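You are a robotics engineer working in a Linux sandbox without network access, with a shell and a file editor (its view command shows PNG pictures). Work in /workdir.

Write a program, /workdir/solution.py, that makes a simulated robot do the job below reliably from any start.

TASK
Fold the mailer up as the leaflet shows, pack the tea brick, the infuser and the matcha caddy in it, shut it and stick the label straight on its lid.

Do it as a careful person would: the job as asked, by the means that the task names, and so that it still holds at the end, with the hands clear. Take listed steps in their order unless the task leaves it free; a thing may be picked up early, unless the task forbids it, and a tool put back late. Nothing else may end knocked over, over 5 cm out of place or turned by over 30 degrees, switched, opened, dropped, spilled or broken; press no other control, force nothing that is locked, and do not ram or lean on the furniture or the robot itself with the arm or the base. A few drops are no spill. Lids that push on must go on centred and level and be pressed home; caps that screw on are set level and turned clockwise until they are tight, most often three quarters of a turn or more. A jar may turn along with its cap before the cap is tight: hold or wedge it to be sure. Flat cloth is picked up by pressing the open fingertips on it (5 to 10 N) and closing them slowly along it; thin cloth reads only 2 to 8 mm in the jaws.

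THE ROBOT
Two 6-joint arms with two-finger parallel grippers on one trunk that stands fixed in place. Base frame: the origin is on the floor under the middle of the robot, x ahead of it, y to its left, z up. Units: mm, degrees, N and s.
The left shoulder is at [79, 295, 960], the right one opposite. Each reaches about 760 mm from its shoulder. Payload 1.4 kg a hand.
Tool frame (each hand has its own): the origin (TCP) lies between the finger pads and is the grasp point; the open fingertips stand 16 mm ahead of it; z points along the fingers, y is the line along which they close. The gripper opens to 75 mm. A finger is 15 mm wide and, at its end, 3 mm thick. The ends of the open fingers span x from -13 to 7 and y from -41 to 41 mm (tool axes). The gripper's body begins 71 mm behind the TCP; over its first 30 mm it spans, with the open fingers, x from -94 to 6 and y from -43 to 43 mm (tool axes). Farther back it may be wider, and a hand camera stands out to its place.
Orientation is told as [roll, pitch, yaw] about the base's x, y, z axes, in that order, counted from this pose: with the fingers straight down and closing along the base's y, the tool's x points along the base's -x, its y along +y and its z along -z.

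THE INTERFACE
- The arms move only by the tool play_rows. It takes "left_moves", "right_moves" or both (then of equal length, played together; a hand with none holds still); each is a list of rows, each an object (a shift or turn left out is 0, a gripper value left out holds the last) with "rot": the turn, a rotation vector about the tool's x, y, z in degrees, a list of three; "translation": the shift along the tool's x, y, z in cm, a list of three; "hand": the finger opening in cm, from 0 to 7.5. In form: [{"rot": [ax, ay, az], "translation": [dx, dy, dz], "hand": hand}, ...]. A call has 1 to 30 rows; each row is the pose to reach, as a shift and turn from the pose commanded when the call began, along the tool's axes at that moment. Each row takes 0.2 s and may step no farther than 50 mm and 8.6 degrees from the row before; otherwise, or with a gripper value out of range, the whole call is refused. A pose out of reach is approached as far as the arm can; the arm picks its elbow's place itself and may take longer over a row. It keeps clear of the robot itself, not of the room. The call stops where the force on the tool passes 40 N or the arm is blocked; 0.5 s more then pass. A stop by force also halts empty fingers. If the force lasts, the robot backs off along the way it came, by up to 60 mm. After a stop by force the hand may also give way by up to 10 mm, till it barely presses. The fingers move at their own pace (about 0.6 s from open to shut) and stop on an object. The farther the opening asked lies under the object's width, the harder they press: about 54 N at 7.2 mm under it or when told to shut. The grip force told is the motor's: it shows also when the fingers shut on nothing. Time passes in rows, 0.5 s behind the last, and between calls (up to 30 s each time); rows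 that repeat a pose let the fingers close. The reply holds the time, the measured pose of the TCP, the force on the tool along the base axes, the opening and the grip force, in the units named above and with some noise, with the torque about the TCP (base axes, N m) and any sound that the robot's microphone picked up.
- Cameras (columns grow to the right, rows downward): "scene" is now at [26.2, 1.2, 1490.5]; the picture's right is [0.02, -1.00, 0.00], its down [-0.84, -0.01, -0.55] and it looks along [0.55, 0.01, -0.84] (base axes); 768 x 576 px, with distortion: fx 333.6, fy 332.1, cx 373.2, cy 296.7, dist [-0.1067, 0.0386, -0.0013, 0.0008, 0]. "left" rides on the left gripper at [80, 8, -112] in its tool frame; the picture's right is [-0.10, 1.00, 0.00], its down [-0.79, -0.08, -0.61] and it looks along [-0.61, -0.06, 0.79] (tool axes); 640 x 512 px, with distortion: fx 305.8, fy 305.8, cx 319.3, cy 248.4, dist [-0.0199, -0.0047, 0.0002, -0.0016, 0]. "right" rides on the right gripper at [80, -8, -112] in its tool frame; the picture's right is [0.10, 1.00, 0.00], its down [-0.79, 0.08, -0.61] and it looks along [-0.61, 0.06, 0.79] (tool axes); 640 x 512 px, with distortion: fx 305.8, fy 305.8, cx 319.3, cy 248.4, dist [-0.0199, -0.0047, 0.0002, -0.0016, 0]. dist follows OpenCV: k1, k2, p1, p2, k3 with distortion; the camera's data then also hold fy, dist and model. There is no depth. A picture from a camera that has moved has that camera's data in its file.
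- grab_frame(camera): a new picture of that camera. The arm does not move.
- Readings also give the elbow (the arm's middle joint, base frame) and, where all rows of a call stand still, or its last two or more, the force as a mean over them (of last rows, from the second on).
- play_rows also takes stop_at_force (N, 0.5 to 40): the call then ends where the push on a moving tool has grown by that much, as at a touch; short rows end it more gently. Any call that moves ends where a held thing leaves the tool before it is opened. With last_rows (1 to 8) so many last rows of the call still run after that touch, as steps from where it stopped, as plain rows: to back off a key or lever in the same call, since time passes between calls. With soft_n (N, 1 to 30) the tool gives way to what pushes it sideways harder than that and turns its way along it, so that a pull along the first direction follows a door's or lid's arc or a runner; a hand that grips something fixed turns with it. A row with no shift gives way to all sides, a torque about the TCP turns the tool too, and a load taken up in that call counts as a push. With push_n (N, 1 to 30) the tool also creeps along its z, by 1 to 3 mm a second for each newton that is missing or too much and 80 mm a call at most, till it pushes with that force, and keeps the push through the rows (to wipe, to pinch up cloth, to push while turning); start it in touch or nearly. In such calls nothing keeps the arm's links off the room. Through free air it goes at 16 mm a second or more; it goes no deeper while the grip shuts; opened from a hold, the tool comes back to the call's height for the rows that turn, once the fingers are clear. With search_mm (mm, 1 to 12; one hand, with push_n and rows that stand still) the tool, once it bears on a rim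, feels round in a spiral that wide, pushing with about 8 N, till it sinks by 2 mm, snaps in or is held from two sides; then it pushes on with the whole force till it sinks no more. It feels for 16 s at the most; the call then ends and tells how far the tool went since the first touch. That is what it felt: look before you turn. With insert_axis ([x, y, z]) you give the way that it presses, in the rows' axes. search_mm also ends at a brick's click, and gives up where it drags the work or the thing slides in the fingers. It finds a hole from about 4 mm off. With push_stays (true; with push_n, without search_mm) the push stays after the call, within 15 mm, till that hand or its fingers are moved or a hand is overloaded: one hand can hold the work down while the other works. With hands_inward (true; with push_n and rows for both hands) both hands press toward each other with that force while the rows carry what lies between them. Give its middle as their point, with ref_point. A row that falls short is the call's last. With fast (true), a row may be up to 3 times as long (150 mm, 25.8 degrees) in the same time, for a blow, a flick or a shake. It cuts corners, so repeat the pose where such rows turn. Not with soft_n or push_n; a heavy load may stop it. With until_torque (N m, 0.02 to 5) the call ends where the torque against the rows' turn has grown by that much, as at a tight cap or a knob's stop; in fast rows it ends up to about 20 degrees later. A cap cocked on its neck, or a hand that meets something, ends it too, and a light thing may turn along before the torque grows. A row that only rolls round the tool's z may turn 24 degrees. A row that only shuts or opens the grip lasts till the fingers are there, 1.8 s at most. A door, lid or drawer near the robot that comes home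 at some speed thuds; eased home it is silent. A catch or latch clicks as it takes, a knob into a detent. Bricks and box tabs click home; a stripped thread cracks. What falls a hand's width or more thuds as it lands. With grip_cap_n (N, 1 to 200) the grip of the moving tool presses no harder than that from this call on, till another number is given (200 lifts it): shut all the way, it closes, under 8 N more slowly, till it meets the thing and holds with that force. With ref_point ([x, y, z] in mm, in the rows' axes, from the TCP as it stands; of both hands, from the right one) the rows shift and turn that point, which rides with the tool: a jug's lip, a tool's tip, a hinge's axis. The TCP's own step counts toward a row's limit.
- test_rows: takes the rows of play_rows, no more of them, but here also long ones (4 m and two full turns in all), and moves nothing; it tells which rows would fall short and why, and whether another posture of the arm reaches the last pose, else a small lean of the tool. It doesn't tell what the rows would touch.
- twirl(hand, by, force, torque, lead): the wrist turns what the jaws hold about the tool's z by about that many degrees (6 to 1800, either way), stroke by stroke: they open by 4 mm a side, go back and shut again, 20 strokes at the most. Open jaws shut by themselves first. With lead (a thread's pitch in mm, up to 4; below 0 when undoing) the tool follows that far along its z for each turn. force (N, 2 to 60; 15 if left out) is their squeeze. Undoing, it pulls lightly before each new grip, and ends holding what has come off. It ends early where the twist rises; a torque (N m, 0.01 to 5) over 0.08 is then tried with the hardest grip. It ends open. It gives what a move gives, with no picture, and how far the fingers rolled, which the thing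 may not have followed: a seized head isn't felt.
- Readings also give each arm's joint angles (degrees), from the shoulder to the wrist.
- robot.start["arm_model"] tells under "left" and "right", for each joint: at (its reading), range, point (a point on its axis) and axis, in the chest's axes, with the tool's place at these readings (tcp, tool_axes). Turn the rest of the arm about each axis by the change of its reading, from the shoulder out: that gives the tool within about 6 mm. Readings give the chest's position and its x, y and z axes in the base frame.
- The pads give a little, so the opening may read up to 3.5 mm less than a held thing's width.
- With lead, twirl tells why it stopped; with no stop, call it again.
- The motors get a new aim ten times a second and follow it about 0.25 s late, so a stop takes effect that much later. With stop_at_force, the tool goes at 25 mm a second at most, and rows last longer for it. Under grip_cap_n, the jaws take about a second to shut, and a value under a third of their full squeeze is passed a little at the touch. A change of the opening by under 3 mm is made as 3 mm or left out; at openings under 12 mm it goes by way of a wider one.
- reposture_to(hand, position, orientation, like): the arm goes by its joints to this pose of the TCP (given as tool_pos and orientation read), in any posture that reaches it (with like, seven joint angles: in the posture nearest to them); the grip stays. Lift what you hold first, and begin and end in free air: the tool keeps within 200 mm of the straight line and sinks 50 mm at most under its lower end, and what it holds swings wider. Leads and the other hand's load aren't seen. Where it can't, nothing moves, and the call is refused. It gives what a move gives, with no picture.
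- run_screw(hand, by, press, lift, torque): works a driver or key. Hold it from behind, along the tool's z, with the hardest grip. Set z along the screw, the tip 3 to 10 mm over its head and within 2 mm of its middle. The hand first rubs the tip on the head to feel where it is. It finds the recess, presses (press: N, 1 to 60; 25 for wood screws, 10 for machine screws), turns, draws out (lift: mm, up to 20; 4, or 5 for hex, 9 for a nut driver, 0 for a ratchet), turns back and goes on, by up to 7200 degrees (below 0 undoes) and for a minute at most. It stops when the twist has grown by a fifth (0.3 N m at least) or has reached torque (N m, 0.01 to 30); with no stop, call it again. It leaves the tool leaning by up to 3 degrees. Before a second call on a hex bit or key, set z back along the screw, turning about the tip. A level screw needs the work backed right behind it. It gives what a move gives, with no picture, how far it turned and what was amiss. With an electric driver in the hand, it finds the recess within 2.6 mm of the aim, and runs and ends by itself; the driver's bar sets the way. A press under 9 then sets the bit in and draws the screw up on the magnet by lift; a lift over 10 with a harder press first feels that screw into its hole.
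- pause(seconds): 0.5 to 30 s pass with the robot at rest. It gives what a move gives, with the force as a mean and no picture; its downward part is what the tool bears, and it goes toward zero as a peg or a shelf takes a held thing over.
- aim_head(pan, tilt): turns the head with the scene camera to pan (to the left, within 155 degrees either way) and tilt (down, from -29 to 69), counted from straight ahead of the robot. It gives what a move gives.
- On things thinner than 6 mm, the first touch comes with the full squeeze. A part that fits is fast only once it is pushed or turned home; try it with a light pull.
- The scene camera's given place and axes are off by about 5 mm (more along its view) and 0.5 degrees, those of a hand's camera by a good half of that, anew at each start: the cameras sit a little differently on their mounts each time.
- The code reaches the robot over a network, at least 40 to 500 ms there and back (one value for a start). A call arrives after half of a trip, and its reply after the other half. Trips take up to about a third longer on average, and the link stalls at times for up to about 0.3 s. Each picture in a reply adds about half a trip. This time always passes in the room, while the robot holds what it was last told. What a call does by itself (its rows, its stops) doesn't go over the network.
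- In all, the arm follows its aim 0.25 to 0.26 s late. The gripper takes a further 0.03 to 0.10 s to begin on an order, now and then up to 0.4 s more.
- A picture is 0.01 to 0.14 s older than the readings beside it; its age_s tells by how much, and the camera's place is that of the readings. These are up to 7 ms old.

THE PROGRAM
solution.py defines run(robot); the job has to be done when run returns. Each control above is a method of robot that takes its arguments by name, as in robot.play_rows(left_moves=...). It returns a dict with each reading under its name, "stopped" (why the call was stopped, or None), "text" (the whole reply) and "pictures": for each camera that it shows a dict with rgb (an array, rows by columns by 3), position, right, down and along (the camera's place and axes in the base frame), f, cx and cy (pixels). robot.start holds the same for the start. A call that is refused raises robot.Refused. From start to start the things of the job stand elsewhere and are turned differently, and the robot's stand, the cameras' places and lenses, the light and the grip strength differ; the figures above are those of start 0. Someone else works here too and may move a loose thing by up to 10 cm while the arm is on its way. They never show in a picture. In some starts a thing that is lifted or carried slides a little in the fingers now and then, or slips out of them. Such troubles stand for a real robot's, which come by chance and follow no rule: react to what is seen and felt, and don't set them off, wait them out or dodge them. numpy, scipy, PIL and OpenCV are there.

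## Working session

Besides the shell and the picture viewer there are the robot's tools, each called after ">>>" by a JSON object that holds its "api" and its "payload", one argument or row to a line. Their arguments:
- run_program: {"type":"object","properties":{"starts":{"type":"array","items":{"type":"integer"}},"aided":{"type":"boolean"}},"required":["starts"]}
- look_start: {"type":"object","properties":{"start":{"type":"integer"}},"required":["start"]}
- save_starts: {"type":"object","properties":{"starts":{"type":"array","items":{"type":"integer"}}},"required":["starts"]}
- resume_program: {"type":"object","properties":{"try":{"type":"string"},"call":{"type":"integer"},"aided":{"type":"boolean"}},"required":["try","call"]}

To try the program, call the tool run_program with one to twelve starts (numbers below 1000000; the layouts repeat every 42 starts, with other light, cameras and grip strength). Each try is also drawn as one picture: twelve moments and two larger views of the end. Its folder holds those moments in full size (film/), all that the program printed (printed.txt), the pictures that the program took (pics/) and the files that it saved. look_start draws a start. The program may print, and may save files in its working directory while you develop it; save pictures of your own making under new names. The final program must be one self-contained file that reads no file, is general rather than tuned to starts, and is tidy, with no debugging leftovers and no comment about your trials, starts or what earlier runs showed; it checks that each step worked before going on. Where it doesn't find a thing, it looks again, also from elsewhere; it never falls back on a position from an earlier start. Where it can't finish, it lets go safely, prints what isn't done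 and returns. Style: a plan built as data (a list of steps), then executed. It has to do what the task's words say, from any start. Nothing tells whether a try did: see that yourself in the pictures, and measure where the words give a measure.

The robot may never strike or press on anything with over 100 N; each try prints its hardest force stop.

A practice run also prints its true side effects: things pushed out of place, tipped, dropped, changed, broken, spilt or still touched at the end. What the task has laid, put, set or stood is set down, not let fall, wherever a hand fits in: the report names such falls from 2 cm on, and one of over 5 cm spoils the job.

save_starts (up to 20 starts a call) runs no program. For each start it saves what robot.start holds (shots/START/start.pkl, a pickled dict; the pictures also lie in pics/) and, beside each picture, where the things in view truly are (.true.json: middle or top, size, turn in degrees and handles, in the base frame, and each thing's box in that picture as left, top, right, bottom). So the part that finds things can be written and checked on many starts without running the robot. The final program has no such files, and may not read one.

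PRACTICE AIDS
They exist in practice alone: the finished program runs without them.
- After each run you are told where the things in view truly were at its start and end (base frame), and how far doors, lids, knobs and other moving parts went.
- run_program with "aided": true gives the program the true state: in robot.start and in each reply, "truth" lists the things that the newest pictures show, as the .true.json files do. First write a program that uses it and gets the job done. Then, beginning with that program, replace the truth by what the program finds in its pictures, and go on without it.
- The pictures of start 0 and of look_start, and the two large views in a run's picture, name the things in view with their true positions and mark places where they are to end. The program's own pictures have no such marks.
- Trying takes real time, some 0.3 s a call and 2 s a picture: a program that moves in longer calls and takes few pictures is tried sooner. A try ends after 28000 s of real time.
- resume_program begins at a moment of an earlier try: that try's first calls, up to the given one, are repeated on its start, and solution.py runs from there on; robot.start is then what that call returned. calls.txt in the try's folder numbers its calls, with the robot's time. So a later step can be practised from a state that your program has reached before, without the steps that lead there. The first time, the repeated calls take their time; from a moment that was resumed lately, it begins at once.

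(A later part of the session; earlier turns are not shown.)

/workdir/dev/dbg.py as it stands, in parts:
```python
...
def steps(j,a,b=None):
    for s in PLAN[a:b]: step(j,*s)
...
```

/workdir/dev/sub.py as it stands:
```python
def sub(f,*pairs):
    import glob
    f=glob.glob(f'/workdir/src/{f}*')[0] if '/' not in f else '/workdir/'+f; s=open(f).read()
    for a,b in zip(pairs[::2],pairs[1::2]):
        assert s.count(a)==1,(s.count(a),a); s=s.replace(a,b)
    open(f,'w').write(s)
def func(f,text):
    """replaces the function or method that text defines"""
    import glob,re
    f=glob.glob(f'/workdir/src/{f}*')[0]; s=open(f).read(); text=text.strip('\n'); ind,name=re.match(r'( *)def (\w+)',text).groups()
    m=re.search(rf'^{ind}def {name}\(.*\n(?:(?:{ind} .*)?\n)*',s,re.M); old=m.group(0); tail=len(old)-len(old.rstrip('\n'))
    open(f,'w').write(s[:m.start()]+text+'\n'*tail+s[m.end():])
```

```bash
cd /workdir; ls; ls dev; cd dev; cat mk.sh; cat e.py; cat dbg.py; cat s; cat tk
```

```text
__pycache__
dev
pics
runs
shots
solution.py
src
start0
all.py
base.py
c1.py
cal.py
calfit.pkl
cam.py
data.py
dbg.py
dbg_old.py
dry.py
e.py
fake.py
fit.py
kin.py
l
label_073.py
lay.py
lib0.py
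mk.sh
model.py
mont.py
opt.py
p.py
room.py
rooms.pkl
rooms.py
rooms2.py
s
s1.py
sub.py
t1.py
t10.py
t11.py
t12.py
t13.py
t14.py
t15.py
t16.py
t17.py
t18.py
t19.py
t2.py
t20.py
t21.py
t22.py
t23.py
t24.py
t25.py
t26.py
t27.py
t28.py
t29.py
t3.py
t30.py
t31.py
t32.py
t33.py
t34.py
t35.py
t36.py
t37.py
t38.py
t39.py
t4.py
t40.py
t41.py
t5.py
t6.py
t7.py
t8.py
t9.py
tk
v1.py
v2.py
v3.py
v4.py
v5.py
# usage: mk.sh [run/call ...]
cd /workdir; (cat src/*.py; echo "STATES=["; for a in "$@"; do echo "'$(base64 -w0 runs/${a%/*}/state_${a#*/}.pkl)',"; done; echo "]"; cat dev/dbg.py dev/e.py) > solution.py; python3 -m py_compile solution.py
ATTEMPTS=1
PEEK=[('tuck_in',('scene',))]
def go(j): steps(j,18,19)

import time,pickle,os,sys,traceback,base64
np.set_printoptions(precision=1,suppress=True,linewidth=170)
NAMES={'front':'front wall','back':'back wall','lid':'lid','tuck':'tuck flap',**{f'{s} {a}':f'{s} {b}' for s in HANDS for a,b in (('front ear','front ear'),('back ear','back ear'),('outer','outer wall'),('top','wall top'),('inner','inner wall'),('wing','lid wing'))}}
def N(v,d=0): return '('+','.join(f'{x:.{d}f}'.replace('-0','0') if round(x,d)==0 else f'{x:.{d}f}' for x in np.ravel(v))+')'
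def xyw(b): return N([b[0,3],b[1,3],atan(b[1,0],b[0,0])])
def ab(k): return 'tilt' if k=='base' else ''.join(w[0] for w in k.split())
class Spy:
    def __init__(s,robot,n=0):
        s._r=robot; s.start=robot.start; s.Refused=robot.Refused; s.n=n; s.T={t['name']:t for t in robot.start.get('truth',[])}; s.t0=time.time(); s.all=dict(s.T); s.fresh={}
    def __getattr__(s,name):
        def f(**k):
            try: r=getattr(s._r,name)(**k)
            except s.Refused as e: print('   REFUSED',name,str(e)[:200]); raise
            s.n+=1
            if name=='grab_frame':
                s.T={t['name']:t for t in r.get('truth',[])}; s.all.update(s.T); s.fresh.update(s.T); s.derive()
            else:
                s.fresh={}
                extra=[l[:150] for l in r['text'].split('\n') if not l.startswith(('t:','left_','right_','chest','head','left joints','right joints','stops so far'))]
                if extra: print('   NOTE',s.n,extra)
            return r
        return f
    def box(s):
        m=s.all['mailer']; return on_table(*m['centre'][:2],m['yaw']+90)
    def derive(s):
        if 'mailer' not in s.all: return
        T=s.fresh; I=inverse(s.box())
        def put(n,v):
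            if 'axis' not in T.get('mailer '+n,{}): T['mailer '+n]=s.all['mailer '+n]=dict(now=v)
        for h,sg in SIDE.items():
            for w,k in (('back',1),('front',-1)):
                t=T.get(f'mailer {h} {w} ear')
                if t: a=I[:3,:3]@t['axis']*sg; put(w+' wall',(atan(k*a[2],a[0])+60)%360-60)
            t=T.get(f'mailer {h} lid wing')
            if t:
                a=I[:3,:3]@t['axis']*sg; p=carry(I,t['pivot'])-53*a; put('back wall',atan(p[2]-1.4,p[0]-55.5)); put('lid',(atan(a[2],a[0])+60)%360-60-T['mailer back wall']['now'])
    def folds(s): return {k:s.fresh['mailer '+n]['now'] for k,n in NAMES.items() if 'mailer '+n in s.fresh}
LOOKS=[]; PEEK=[]; LAST={}
_look=Rig.look
def look(g,c):
    p=_look(g,c); H=g.hands.get(c)
    LOOKS.append(dict(n=g.robot.n,cam=c,pose=p.pose,tint=g.tints[c],hand=H and dict(H.__dict__),box=JOB.box,folds=dict(JOB.folds),expected=dict(JOB.expected),locked=set(JOB.locked),T=dict(g.robot.fresh),all=dict(g.robot.all),by=where()))
    return p
Rig.look=look
def where():
    st=[x for x in traceback.extract_stack() if x.filename.endswith('solution.py')]; names=[x.name for x in st]
    return '>'.join(n for n in names[max([i for i,n in enumerate(names) if n in('step','go')],default=0)+1:] if n not in ('where','look','move','spy_move','peek','sight','spy_sight','<listcomp>'))
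_fit=fit_mailer
def fit_mailer(*a,**k):
    r=_fit(*a,**k); LAST.setdefault('fits',[]).append(r); return r
_sight=Job.sight
def spy_sight(j,*a,**k):
    LAST['fits']=[]
    try: return _sight(j,*a,**k)
    finally:
        f,u,sh=max(LAST['fits'],key=lambda r:(r[0]['box'] is j.box,r[0]['support'])); R=j.rig.robot; T=R.folds()
        print(f'  {R.n} sight',N(np.array(sh)*100),xyw(f['box']),'d'+N(gap(f['box'],R.box())[[0,1,5]]) if 'mailer' in R.fresh else '',
              ' '.join(f"{ab(k)}={f[k]:.0f}"+(f"/{T[k]:.0f}" if k in T and abs(T[k]-f[k])>1.5 else '' if k in T else '?') for k in j.folds if k not in j.locked and k in f),
              ' '.join(f'!{ab(k)}={v:.0f}' for k,v in T.items() if abs(v-j.folds.get(k,0))>4 and (k not in j.folds or (k in j.locked and abs(v-j.folds[k])>12))))
Job.sight=spy_sight
def keep(j): 
    g=j.rig; pickle.dump(dict(n=g.robot.n,t=g.reply['t'],hands={h:H.__dict__ for h,H in g.hands.items()},all=g.robot.all,rig=dict(tints=g.tints,head_error=g.head_error),job={k:v for k,v in j.__dict__.items() if k not in('rig','hands')}),open(f'state_{g.robot.n}.pkl','wb'))
def peek(j,tag='',cams=('scene','left','right')):
    I=inverse(j.box); g=j.rig
    for c in cams: g.look(c)
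    R=g.robot
    print('    ',R.n,tag,' '.join(f"{h[0]}{N((I@H.pose)[:3,3])}d{N(I[:3,:3]@gap(H.pose,H.goal)[:3])}F{N(I[:3,:3]@H.force)}g{H.opening}" for h,H in g.hands.items() if h in SHOW),
       ' '.join(f'{ab(k)}={v:.0f}' for k,v in R.folds().items() if (abs(v-j.folds[k])>12 if k in j.locked or (k.endswith('outer') and k.replace('outer','inner') in j.locked) else abs(v)>3)),'box'+N(gap(R.box(),j.box)[[0,1,5]]) if 'mailer' in R.fresh else ''); keep(j)
_move=Rig.move
def spy_move(g,paths,*a,**k):
    _move(g,paths,*a,**k); w=where()
    for key,cams in PEEK:
        if key in w and 'inspect' not in w and 'stand_back' not in w: peek(JOB,w.split('>')[-1],[c for c in cams if c!='hand']+(list(paths)[:1] if 'hand' in cams else [])); break
Rig.move=spy_move
def step(j,title,action,check,*args):
    def step(j,*args):
        keep(j); print(f"[{j.rig.robot.n}] t={j.rig.reply['t']:.0f}",action.__name__,*args[:2]); pickle.dump(LOOKS,open('looks.pkl','wb'))
        try: action(j,*args)
        except Trouble as e:
            print('TROUBLE',j.rig.robot.n,[(x.name,x.line[:60]) for x in traceback.extract_tb(e.__traceback__) if x.name not in ('step','require','move','play','spy_move','spy_play','_play','spy_sight')][-2:]); peek(j,'after'); raise
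    if RETRY: require(carry_out(j,title,step,check,*args),'given up')
    else: step(j,*args); require(check(j,*args),'check')
_seek=seek_thing
def seek_thing(p,name,*a):
    q,s=_seek(p,name,*a); R=JOB.rig.robot; t=R.fresh.get(name); o=''
    if t and 'mailer' in R.all:
        W=JOB.box@inverse(R.box()); o='d'+N(np.r_[(q[:3,3]-carry(W,t['centre']))[:2],((atan(q[1,0],q[0,0])-t['yaw']+(name!='label')*90)%180-90)*bool(THINGS[name][2])])+' at'+N(np.r_[carry(inverse(R.box()),t['centre']),(t.get('yaw',0)-R.all['mailer']['yaw']+45)%90-45,t.get('tilt',0)])
    if 'survey' not in where(): print(f'  {R.n} seek',name,f'{s:.2f}',o)
    return q,s
RETRY=True; SHOW=set(HANDS)
def steps(j,a,b=None):
    for s in PLAN[a:b]: step(j,*s)
def run(robot):
    global JOB
    sys.stdout=open('log.txt','w',1); robot=Spy(robot); g=Rig(robot); JOB=j=Job(g)
    if STATES and g.reply['t']>1:
        S=min((pickle.loads(base64.b64decode(x)) for x in STATES),key=lambda S:abs(S.get('t',g.reply['t'])-g.reply['t'])+sum(np.abs(gap(S['hands'][h]['reading'],g.hands[h].reading)).sum() for h in HANDS)); robot.n+=S['n']; robot.all={**S['all'],**robot.T}
        for h in HANDS: g.hands[h].__dict__.update(S['hands'][h])
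        g.__dict__.update(S['rig']); j.__dict__.update(S['job']); g.take(g.reply)
    try: go(j); keep(j); print(f"[{robot.n}] t={g.reply['t']:.0f} END")
    except Trouble as e: print('STOP',robot.n,e)
    except BaseException: print('\n'.join(l[:160] for l in traceback.format_exc(limit=-3).split('\n') if l.strip(' ~^')))
    pickle.dump(LOOKS,open('looks.pkl','wb'))
def hands(j,tag=''):
    I=inverse(j.box); print('    ',j.rig.robot.n,tag,' '.join(f"{h[0]}{N((I@H.pose)[:3,3])}d{N(I[:3,:3]@gap(H.pose,H.goal)[:3])}P{N(I[:3,:3]@H.push)}F{N(I[:3,:3]@H.force)}g{H.opening}" for h,H in j.hands.items() if h in SHOW))
SPLIT={}
_play=Rig.play
TR=open('trace.txt','w',1)
_play0=_play
def _play(g,rows,options):
    C={h:[s[2] for s in g.hands[h].follow(some)] for h,some in rows.items()}; before={h:g.hands[h].reading for h in rows}
    try: return _play0(g,rows,options)
    except Trouble as e:
        m=re.search(r'row (\d+)',str(e))
        if m:
            for h in rows: c=C[h][int(m[1])-1]; print('   STOPPED',h,N(gap(c,before[h])),N(arm_angles(h,c)-arm_angles(h,before[h])),file=TR)
        raise
    finally:
        I=inverse(JOB.box); print(g.robot.n,where().replace('>spy_play>_play',''),' '.join(f"{h[0]}{N((I@H.pose)[:3,3])}d{N(I[:3,:3]@gap(H.pose,H.goal)[:3])}"+(f"P{N(I[:3,:3]@H.push)}e{np.abs(arm_angles(h,H.command)-H.angles).max():.0f}" if H.push.any() else '')+f"F{N(I[:3,:3]@H.force)}g{H.opening:.0f}" for h,H in g.hands.items() if h in rows or H.push.any()),file=TR)
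def spy_play(g,rows,options):
    w=where(); n=[v for k,v in SPLIT.items() if k in w and 'stand_back' not in w and 'inspect' not in w]
    if not n: return _play(g,rows,options)
    r=_play(g,{h:s[:n[0]] for h,s in rows.items()},options); (peek(JOB,'',SPLIT['cams']) if 'cams' in SPLIT else hands(JOB)); return r
Rig.play=spy_play
#!/bin/sh
# short view of the last run: step names, troubles
cd /workdir; n=${1:-$(ls runs | tail -1 | cut -d_ -f1)}; for d in runs/${n}_*; do echo "== $d"; awk '/^\[/{printf "%s%s ", $1, $3} /^(Trouble|STOP|Traceback|[A-Za-z]*Error)/{print ""; sub(/Trouble trying to [^:]*:/,"  !"); print substr($0,1,110)}' $d/log.txt; echo; done
#!/bin/sh
# tk run n : tuck_in peeks
sed -n '/\] t=.* tuck_in/,$p' /workdir/runs/$1/log.txt | head -$2 | sed -e 's/g[0-9.]* r(\([-0-9]*\),[^ ]*/ r\1/' -e 's/ lw=9[0-9] rw=9[0-9]//' -e 's/^ *//' -e 's/tuck_in l/l/;s/braced l/b/' | cut -c1-110
```

```bash
cd /workdir; cat src/f_fold.py
```

```text
# ---------------------------------------------------------------- getting ready

VIEWS = [((-20, 290, 150), (-25, 10, 20)), ((-10, 60, 110), (0, 10, 45)), ((-10, 0, 60), (-25, -10, 30)),
         ((20, 90, 55), (-48, 24, -12)), ((60, 100, 110), (0, 55, 0)), ((-80, 34, 55), (-35, 35, 90)),
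         ((-10, 65, 88), (0, 50, 90)), ((0, 200, 130), (-5, 30, 90))]


def survey(job):
    """Finds the flat blank and the things around it with the head's camera."""
    job.stand_back()
    job.rig.take(job.rig.robot.aim_head(pan=0, tilt=58))
    for hand in HANDS:
        job.rig.look(hand)
    scene = job.rig.look("scene")
    job.box, score = seek_mailer(scene, on_table(400, 0, 0), {})
    require(score > 0.7, "no flat mailer is in sight")
    found, _, _ = fit_mailer([scene], job.box, {}, {"box": (10, 10, 3), scene: (5, 5, 8, 0.5, 0.5, 0.5)})
    job.rig.head_error = job.rig.head_error @ inverse(scene.pose) @ found[scene]
    job.box, scene.pose = found["box"], found[scene]
    for name in THINGS:
        job.places[name], score = seek_thing(scene, name, frame(HAUNTS[name]), 230)
        require(score > 0.3, f"the {name} is not in sight")
    job.room = dict(zip(("front", "rear"), table_depth(scene)), left=min(job.places[name][1, 3] for name in GOODS),
                    right=carry(job.places["label"], FEEDER)[:, 1].max())


def is_surveyed(job):
    return bool(job.room)


def work_place(job):
    """While the blank is flat it has to fit between the table's edge and the leaflet."""
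    y = job.between_things(-25, 290, 240)
    if job.folds.get("back", 0) < 25:
        return on_table(min(np.clip(job.room["front"] + 122, 422, 436), max(job.room["rear"] - 272, 349)), y, 20)
    return on_table(np.interp(y, (20, 105), (429, 408)), y, 20)


def is_in_reach(job):
    return (np.abs(gap(job.box, work_place(job))) < (9, 16, 1, 1, 1, 4.5)).all()


def slide_blank(job, target):
    """Both hands press on the card and slide it."""
    spot = vec(82, 104, CARD) if job.box[0, 3] < 365 and job.folds.get("back", 0) < 8 else vec(0, 104, CARD)
    paths = {}
    for hand, s in SIDE.items():
        points = [carry(between(job.box, target, share), spot * (1, s, 1)) for share in (0, 0.5, 1)]
        start, *stops = (frame(point, lean(min((420 - point[0]) / 5, 0), s * 33, 0)) for point in points)
        push = 3 * unit(points[2] - points[0] + 1e-6) - 5 * Z
        paths[hand] = [At(frame(100 * Z) @ start, 0, speed=220), At(frame(15 * Z) @ start, speed=120), At(start, speed=30),
                       At(push=-5 * Z), *(At(stop, push=push, rows=4) for stop in stops), At(rows=2), At(push=0, rows=6),
                       At(frame(100 * Z) @ stops[1], speed=150)]
    job.rig.move(paths, speed=60)
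    job.stand_back()
    job.box, _ = seek_mailer(job.rig.look("scene"), target, job.folds)
    job.sight(())


def bring_in_reach(job):
    for _ in range(3):
        if not is_in_reach(job):
            slide_blank(job, work_place(job))


def calibrate(job, hand):
    """Looks at the blank from several postures to learn where the fingertips truly are."""
    arm, views, sightings = job.hands[hand], [], []
    for point, axes in VIEWS:
        job.move(hand, [to(point, lean(*axes), grip=75), At()], base=on_table(415, np.clip(job.box[1, 3], -60, 70), 0), speed=220)
        views.append((arm.settled, job.rig.look(hand)))
    before = job.box
    job.stand_back()
    job.sight(())
    require(np.linalg.norm(gap(job.box, before)) < 2, "the blank has moved meanwhile")
    tips = fingertip_pixels([picture for _, picture in views])
    for angles, picture in views:
        picture.pose = arm.camera_at(angles)
        found, unsure, shares = fit_mailer([picture], job.box, {}, {picture: (20, 20, 20, 6, 6, 6)})
        if shares[0] > 0.55:
            sightings.append((angles, found[picture], unsure[picture]))
            arm.calibrate(sightings, picture, tips)


def is_calibrated(job, hand):
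    misfits = job.hands[hand].misfits
    return len(misfits) > 5 and np.median(misfits) < 5


# ---------------------------------------------------------------- folding up the front and back walls


def prise_front(job):
    """One finger presses on the base while the other, squeezing against the front wall's edge, is rolled upward."""
    def rolled(angle, opening, **more):
        return to((-38, 30, CARD), turn(Y * (angle - 1.5)) @ lean(0, 15, 90), opening / 2, **more)

    bring_in_reach(job)
    arm, start, job.expected = job.hands["left"], rolled(0, 75, speed=20), {"front": 24}
    job.move("left", [At(frame(60 * Z) @ start.pose, 75, speed=220), At(frame(10 * Z) @ start.pose), start, At(push=-16 * Z)])
    job.move("left", [rolled(0, 69, grip=52, rows=6)], grip_cap_n=10)
    job.move("left", [At(push=-Z * np.clip(41 - np.linalg.norm(arm.force), 14, 24), rows=2)])
    job.move("left", [rolled(12, 67, rows=3), At(rows=5), rolled(24, 65, rows=3), At(rows=8), rolled(38, 60, rows=4), At(rows=15),
                      rolled(18, 62, push=-8 * Z)], grip_cap_n=14)
    job.move("left", [At(grip=75, push=0, rows=3)], grip_cap_n=200)
    job.let_go("left")


def lift_lid(job):
    """Pressing the bent front wall flat rocks the lid's end off the table, so that a wing can be taken."""
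    def wing(back, bend, out=0, tilt=0, **more):
        return by_edge(panel_pose("left wing", {"base": tilt, "back": back, "left wing": bend}), (172, 100), slant, out, **more)

    bring_in_reach(job)
    axes, front, slant = lean(-18, 15, 90), job.folds["front"], np.interp(job.box[1, 3], (0, 100), (10, 4))
    job.hold("right", (-88, 50), axes, 10)
    job.expected = {"base": front - 6, "front": front - 6}
    job.sight(["left"])
    at = wing(0, 25, tilt=max(job.folds.pop("base"), 8)).pose
    job.expected = {"back": 42, "lid": 0, "left wing": 8}
    job.move("left", [At(frame((-10, 50, 30)) @ at, 50, speed=220), At(frame((-5, 45, 3)) @ at), At(at, speed=60), At(grip=0, rows=6)])
    require(job.hands["left"].opening > 0.5, "the lid's wing is not in the fingers")
    job.move("right", [At(push=0, rows=3), to((-88, 50, 35), axes), to((-35, 55, 35), axes),
                       to((-35, 55, CARD), axes, speed=40), At(push=-16 * Z)])
    job.move("left", [wing(25, 22), wing(50, 14), wing(75, 6), wing(100, 0), At(rows=10)], speed=80)
    job.move("left", [wing(75, 6), wing(55, 12), At(grip=50, rows=3), wing(55, 12, out=60)], speed=100)
    job.let_go("right")


def by_edge(panel, point, slant, out=0, **more):
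    """A waypoint with a finger on each face of a panel, reaching in from its left edge."""
    along = -vec(sin(slant), cos(slant), 0)
    return At(panel @ frame(vec(*point, CARD / 2) - out * along, np.column_stack([np.cross(-Z, along), -Z, along])), **more)


def crease_front(job):
    def arc(angle, radius, back, force, **more):
        return to((-55.5 - radius * cos(angle), 34, 1.4 + radius * sin(angle)), lean(back, 30 + angle / 14, 90), -17.5,
                  push=force * vec(sin(angle + 10), 0, cos(angle + 10)), **more)

    bring_in_reach(job)
    low, job.expected = job.folds["front"] / 2 - 1, {"front": 78}
    job.hold("right", (29, 34), lean(1, 30, 90), 21)
    job.move("left", [arc(40, 90, -30, 0, grip=35, speed=220), arc(10, 68, -35, 0),
                      arc(low, 56, -35, 0, speed=30), arc(low + 6, 42, -35, 1, speed=40)])
    job.steer("left", [arc(angle, 43, -35, 5) for angle in (40, 65, 85, 105, 125, 140)])
    job.braced("left", [At(rows=20), arc(130, 44, -35, 1), arc(100, 44, -33, 0), arc(70, 50, -30, 0), arc(80, 110, -25, 0)], speed=100)
    job.let_go("right")


def crease_back(job):
    def arc(angle, out, force, v=55, radius=125, **more):
        return to((55.5 + radius * cos(angle), v, radius * sin(angle)), lean(np.clip((75 - v) / 3, -12, 0), out, 0),
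                  push=force * vec(-sin(angle), 0, cos(angle)), **more)

    bring_in_reach(job)
    job.expected = {"back": 95, "front": 66, "left back ear": -30, "right back ear": -30}
    job.hold("right", (-14, 135), lean(-8, 28, -5), 18)
    job.move("left", [arc(25, 55, 0, v=170, grip=0), arc(25, 55, 0, v=100)])
    job.move("left", [arc(55, 57, 1, 75), arc(88, 55, 1), arc(112, 50, 1, radius=110), arc(130, 42, 2, radius=60),
                      arc(140, 35, 4, radius=38), At(rows=2)], speed=100)
    job.bear("left", vec(-0.45, 0, -0.9), 17)
    job.move("left", [arc(160, 35, 3, radius=45), arc(120, 50, 0, radius=70), arc(70, 55, 0, 75, 90), arc(65, 50, 0, v=170)])
    job.let_go("right")
```

```bash
cd /workdir; sed -i 's/(429, 408)/(429, 414)/' src/f_fold.py; cat > dev/e.py <<'E'
ATTEMPTS=3
PEEK=[('tuck_in',('scene',))]
def go(j): steps(j,0)
E
sh dev/mk.sh; cat src/e_job.py
```

```text
# ---------------------------------------------------------------- what the robot knows, and its basic moves

MIRRORS = {"left": np.eye(4), "right": np.diag([1.0, -1.0, 1.0, 1.0])}


def lean(back, out, spin):
    """Axes of the left hand: it leans toward the lid and to the left; spin turns its camera from the front to the left."""
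    return turn((-out, back, 0)) @ turn(-Z * spin) @ FINGERS_DOWN


def to(point, axes, finger=0, **more):
    """A waypoint in the mailer's frame; the tip of a finger that far along the closing line goes to the point."""
    return At(frame(point, axes) @ frame((-2, -finger, 0)), **more)


WATCH = to((-10, 200, 125), lean(-8, 35, 70), grip=75)


class Job:
    """Paths are written for the left hand in the mailer's frame; the right hand takes their mirror image."""

    def __init__(self, rig):
        self.rig = rig
        self.hands = rig.hands
        self.box = on_table(400, 0, 0)
        self.folds = {}
        self.expected = {}
        self.locked = set()
        self.places = {}
        self.room = {}
        self.taken = {}

    def placed(self, hand, at, base=None):
        base = (self.box if base is None else base) @ MIRRORS[hand]
        at = copy.copy(at)
        if at.pose is not None:
            at.pose = base @ at.pose @ MIRRORS[hand]
        if at.push is not None:
            at.push = base[:3, :3] @ at.push
        return at

    def move(self, hand, path, other=None, base=None, **options):
        paths = {hand: path, OTHER[hand]: other} if other else {hand: path}
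        self.rig.move({name: [self.placed(name, at, base) for at in some] for name, some in paths.items()}, **options)

    def local(self, hand, pose):
        return MIRRORS[hand] @ inverse(self.box) @ pose @ MIRRORS[hand]

    def shifted(self, hand, shift, **more):
        return At(frame(shift) @ self.local(hand, self.hands[hand].goal), **more)

    def braced(self, hand, path, **options):
        """The other hand, which holds the mailer down, takes up the level part of the push."""
        down = self.hands[OTHER[hand]].push * Z
        bracing = [At() if at.push is None else At(push=down + np.clip(at.push * (-0.7, 0.7, 0), -4, 4)) for at in path]
        self.move(hand, path, bracing, **options)

    def steer(self, hand, path):
        """Pushes along a path, learning from each lag what force the card takes."""
        arm, extra, last = self.hands[hand], np.zeros(3), path[0].push
        for at in path:
            extra, last = Rotation.align_vectors([at.push], [last])[0].apply(extra), at.push
            for _ in range(3):
                self.braced(hand, [At(at.pose, at.grip, at.push + extra)], speed=50)
                lag, levers = gap(arm.goal, arm.pose)[:3], arm_levers(hand, arm.angles)
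                more = 0.7 * np.linalg.solve(1000 * levers / JOINT_STIFFNESS @ levers.T + np.eye(3), lag)
                extra += more @ (self.box @ MIRRORS[hand])[:3, :3] / max(1, np.linalg.norm(more) / 2.5)
                if np.linalg.norm(lag) < 6:
                    break

    def bear(self, hand, way, travel):
        """Pushes harder and harder till the fingers have gone that far, then lets the crease settle."""
        arm, way = self.hands[hand], self.placed(hand, At(push=way)).push
        start = arm.pose
        for _ in range(12):
            self.rig.move({hand: [At(push=arm.push + 2 * way)]})
            if gap(arm.pose, start)[:3] @ way > travel or np.linalg.norm(arm.force) > 31:
                break
        self.rig.move({hand: [At(push=arm.push - 4 * way), At(rows=22)]})

    def hold(self, hand, point, axes, force):
        self.move(hand, [to((point[0] - 45, max(point[1], 170), 110), axes, grip=0, speed=220),
                         to((point[0] - 12, point[1] + 15, 70), axes), to((*point, 12), axes),
                         to((*point, CARD), axes, speed=25), At(push=-force * Z)])

    def let_go(self, hand):
        self.move(hand, [At(push=0, rows=4), self.shifted(hand, (-12, 15, 70)), self.shifted(hand, (-45, 100, 110))])

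    def stand_back(self):
        self.rig.move({hand: [At(frame((270, s * 480, 940), FINGERS_DOWN), 75)] for hand, s in SIDE.items()}, speed=220)

    def between_things(self, y, left, right):
        """The y nearest to the wished one that leaves so much room to the goods and to the feeder."""
        low, high = self.room["right"] + right, self.room["left"] - left
        return np.clip(y, low, high) if low < high else (2 * low + high) / 3

    def sight(self, cameras=HANDS):
        """Measures where the mailer lies and how its creases stand: as expected, as they were, or in between."""
        pictures = [self.rig.look(camera) for camera in ("scene", *cameras)]
        before = {**dict.fromkeys(self.expected, 0), **self.folds}
        spreads = {"box": (15, 15, 6), **{name: 12 for name in before if name not in self.locked}}
        spreads.update({picture: (1, 1, 1, 0.25, 0.25, 0.25) for picture in pictures})
        fits = []
        for share in (1, 0.5, 0) if self.expected else (0,):
            folds = {name: angle + share * (self.expected.get(name, angle) - angle) for name, angle in before.items()}
            found, _, shares = fit_mailer(pictures, self.box, folds, spreads)
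            fits.append((found["support"] * (1 + 0.005 * share), np.mean(shares), found))
        _, fitting, found = max(fits, key=lambda fit: fit[0])
        require(fitting > 0.5, "the mailer does not look as it should")
        self.box, self.folds, self.expected = found["box"], {name: found[name] for name in before}, {}

    def inspect(self):
        """Looks at the mailer from both sides; if it is not where it was, looks for it."""
        watch = [WATCH, At()]
        for again in (True, False):
            self.move("left", watch, watch, on_table(410, np.clip(self.box[1, 3], -120, 160), 0), speed=220)
            with contextlib.suppress(Trouble if again else ()):
                return self.sight()
            self.stand_back()
            self.box, _ = seek_mailer(self.rig.look("scene"), on_table(400, 0, 0), self.folds)

    def find(self, hand, name):
        """Looks at a thing from close by; if it is not there, looks over the whole table first."""
        for _ in range(3):
            place = self.places[name]
            heading = atan(place[1, 3] - 300 * SIDE[hand], place[0, 3] - 60)
            view = frame(place[:3, 3] + 100 * Z, turn(Z * heading) @ lean(-25, 0, 0))
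            self.rig.move({hand: [At(view, 75), At()]}, speed=220)
            self.places[name], score = seek_thing(self.rig.look(hand), name, frame(place[:3, 3]), 50)
            if score > 0.5 and np.linalg.norm(gap(self.places[name], place)[:3]) < 25:
                return self.places[name]
            self.stand_back()
            self.places[name], score = seek_thing(self.rig.look("scene"), name, frame(HAUNTS[name]), 330)
            require(score > 0.3, f"the {name} is not in sight")
        raise Trouble(f"the {name} cannot be made out from close by")

    def withdraw(self):
        """After trouble: stops pushing, puts back what is still held, and draws both hands up and away."""
        self.rig.move({hand: [At(push=0)] for hand in HANDS})
        for hand, arm in self.hands.items():
            origin = self.taken.pop(hand, None)
            if origin is not None and (arm.grip == 0 or arm.opening > arm.grip + 1):
                self.rig.move({hand: [At(frame(90 * Z) @ arm.goal), At(frame(90 * Z) @ origin), At(origin, speed=60)]})
            self.rig.move({hand: [At(grip=arm.opening + 14)]}, grip_cap_n=200)
        for hand, arm in self.hands.items():
            self.rig.move({hand: [At(frame((-10, 30 * SIDE[hand], max(TABLE + 130 - arm.goal[2, 3], 40))) @ arm.goal)]}, speed=80)
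        self.stand_back()
```

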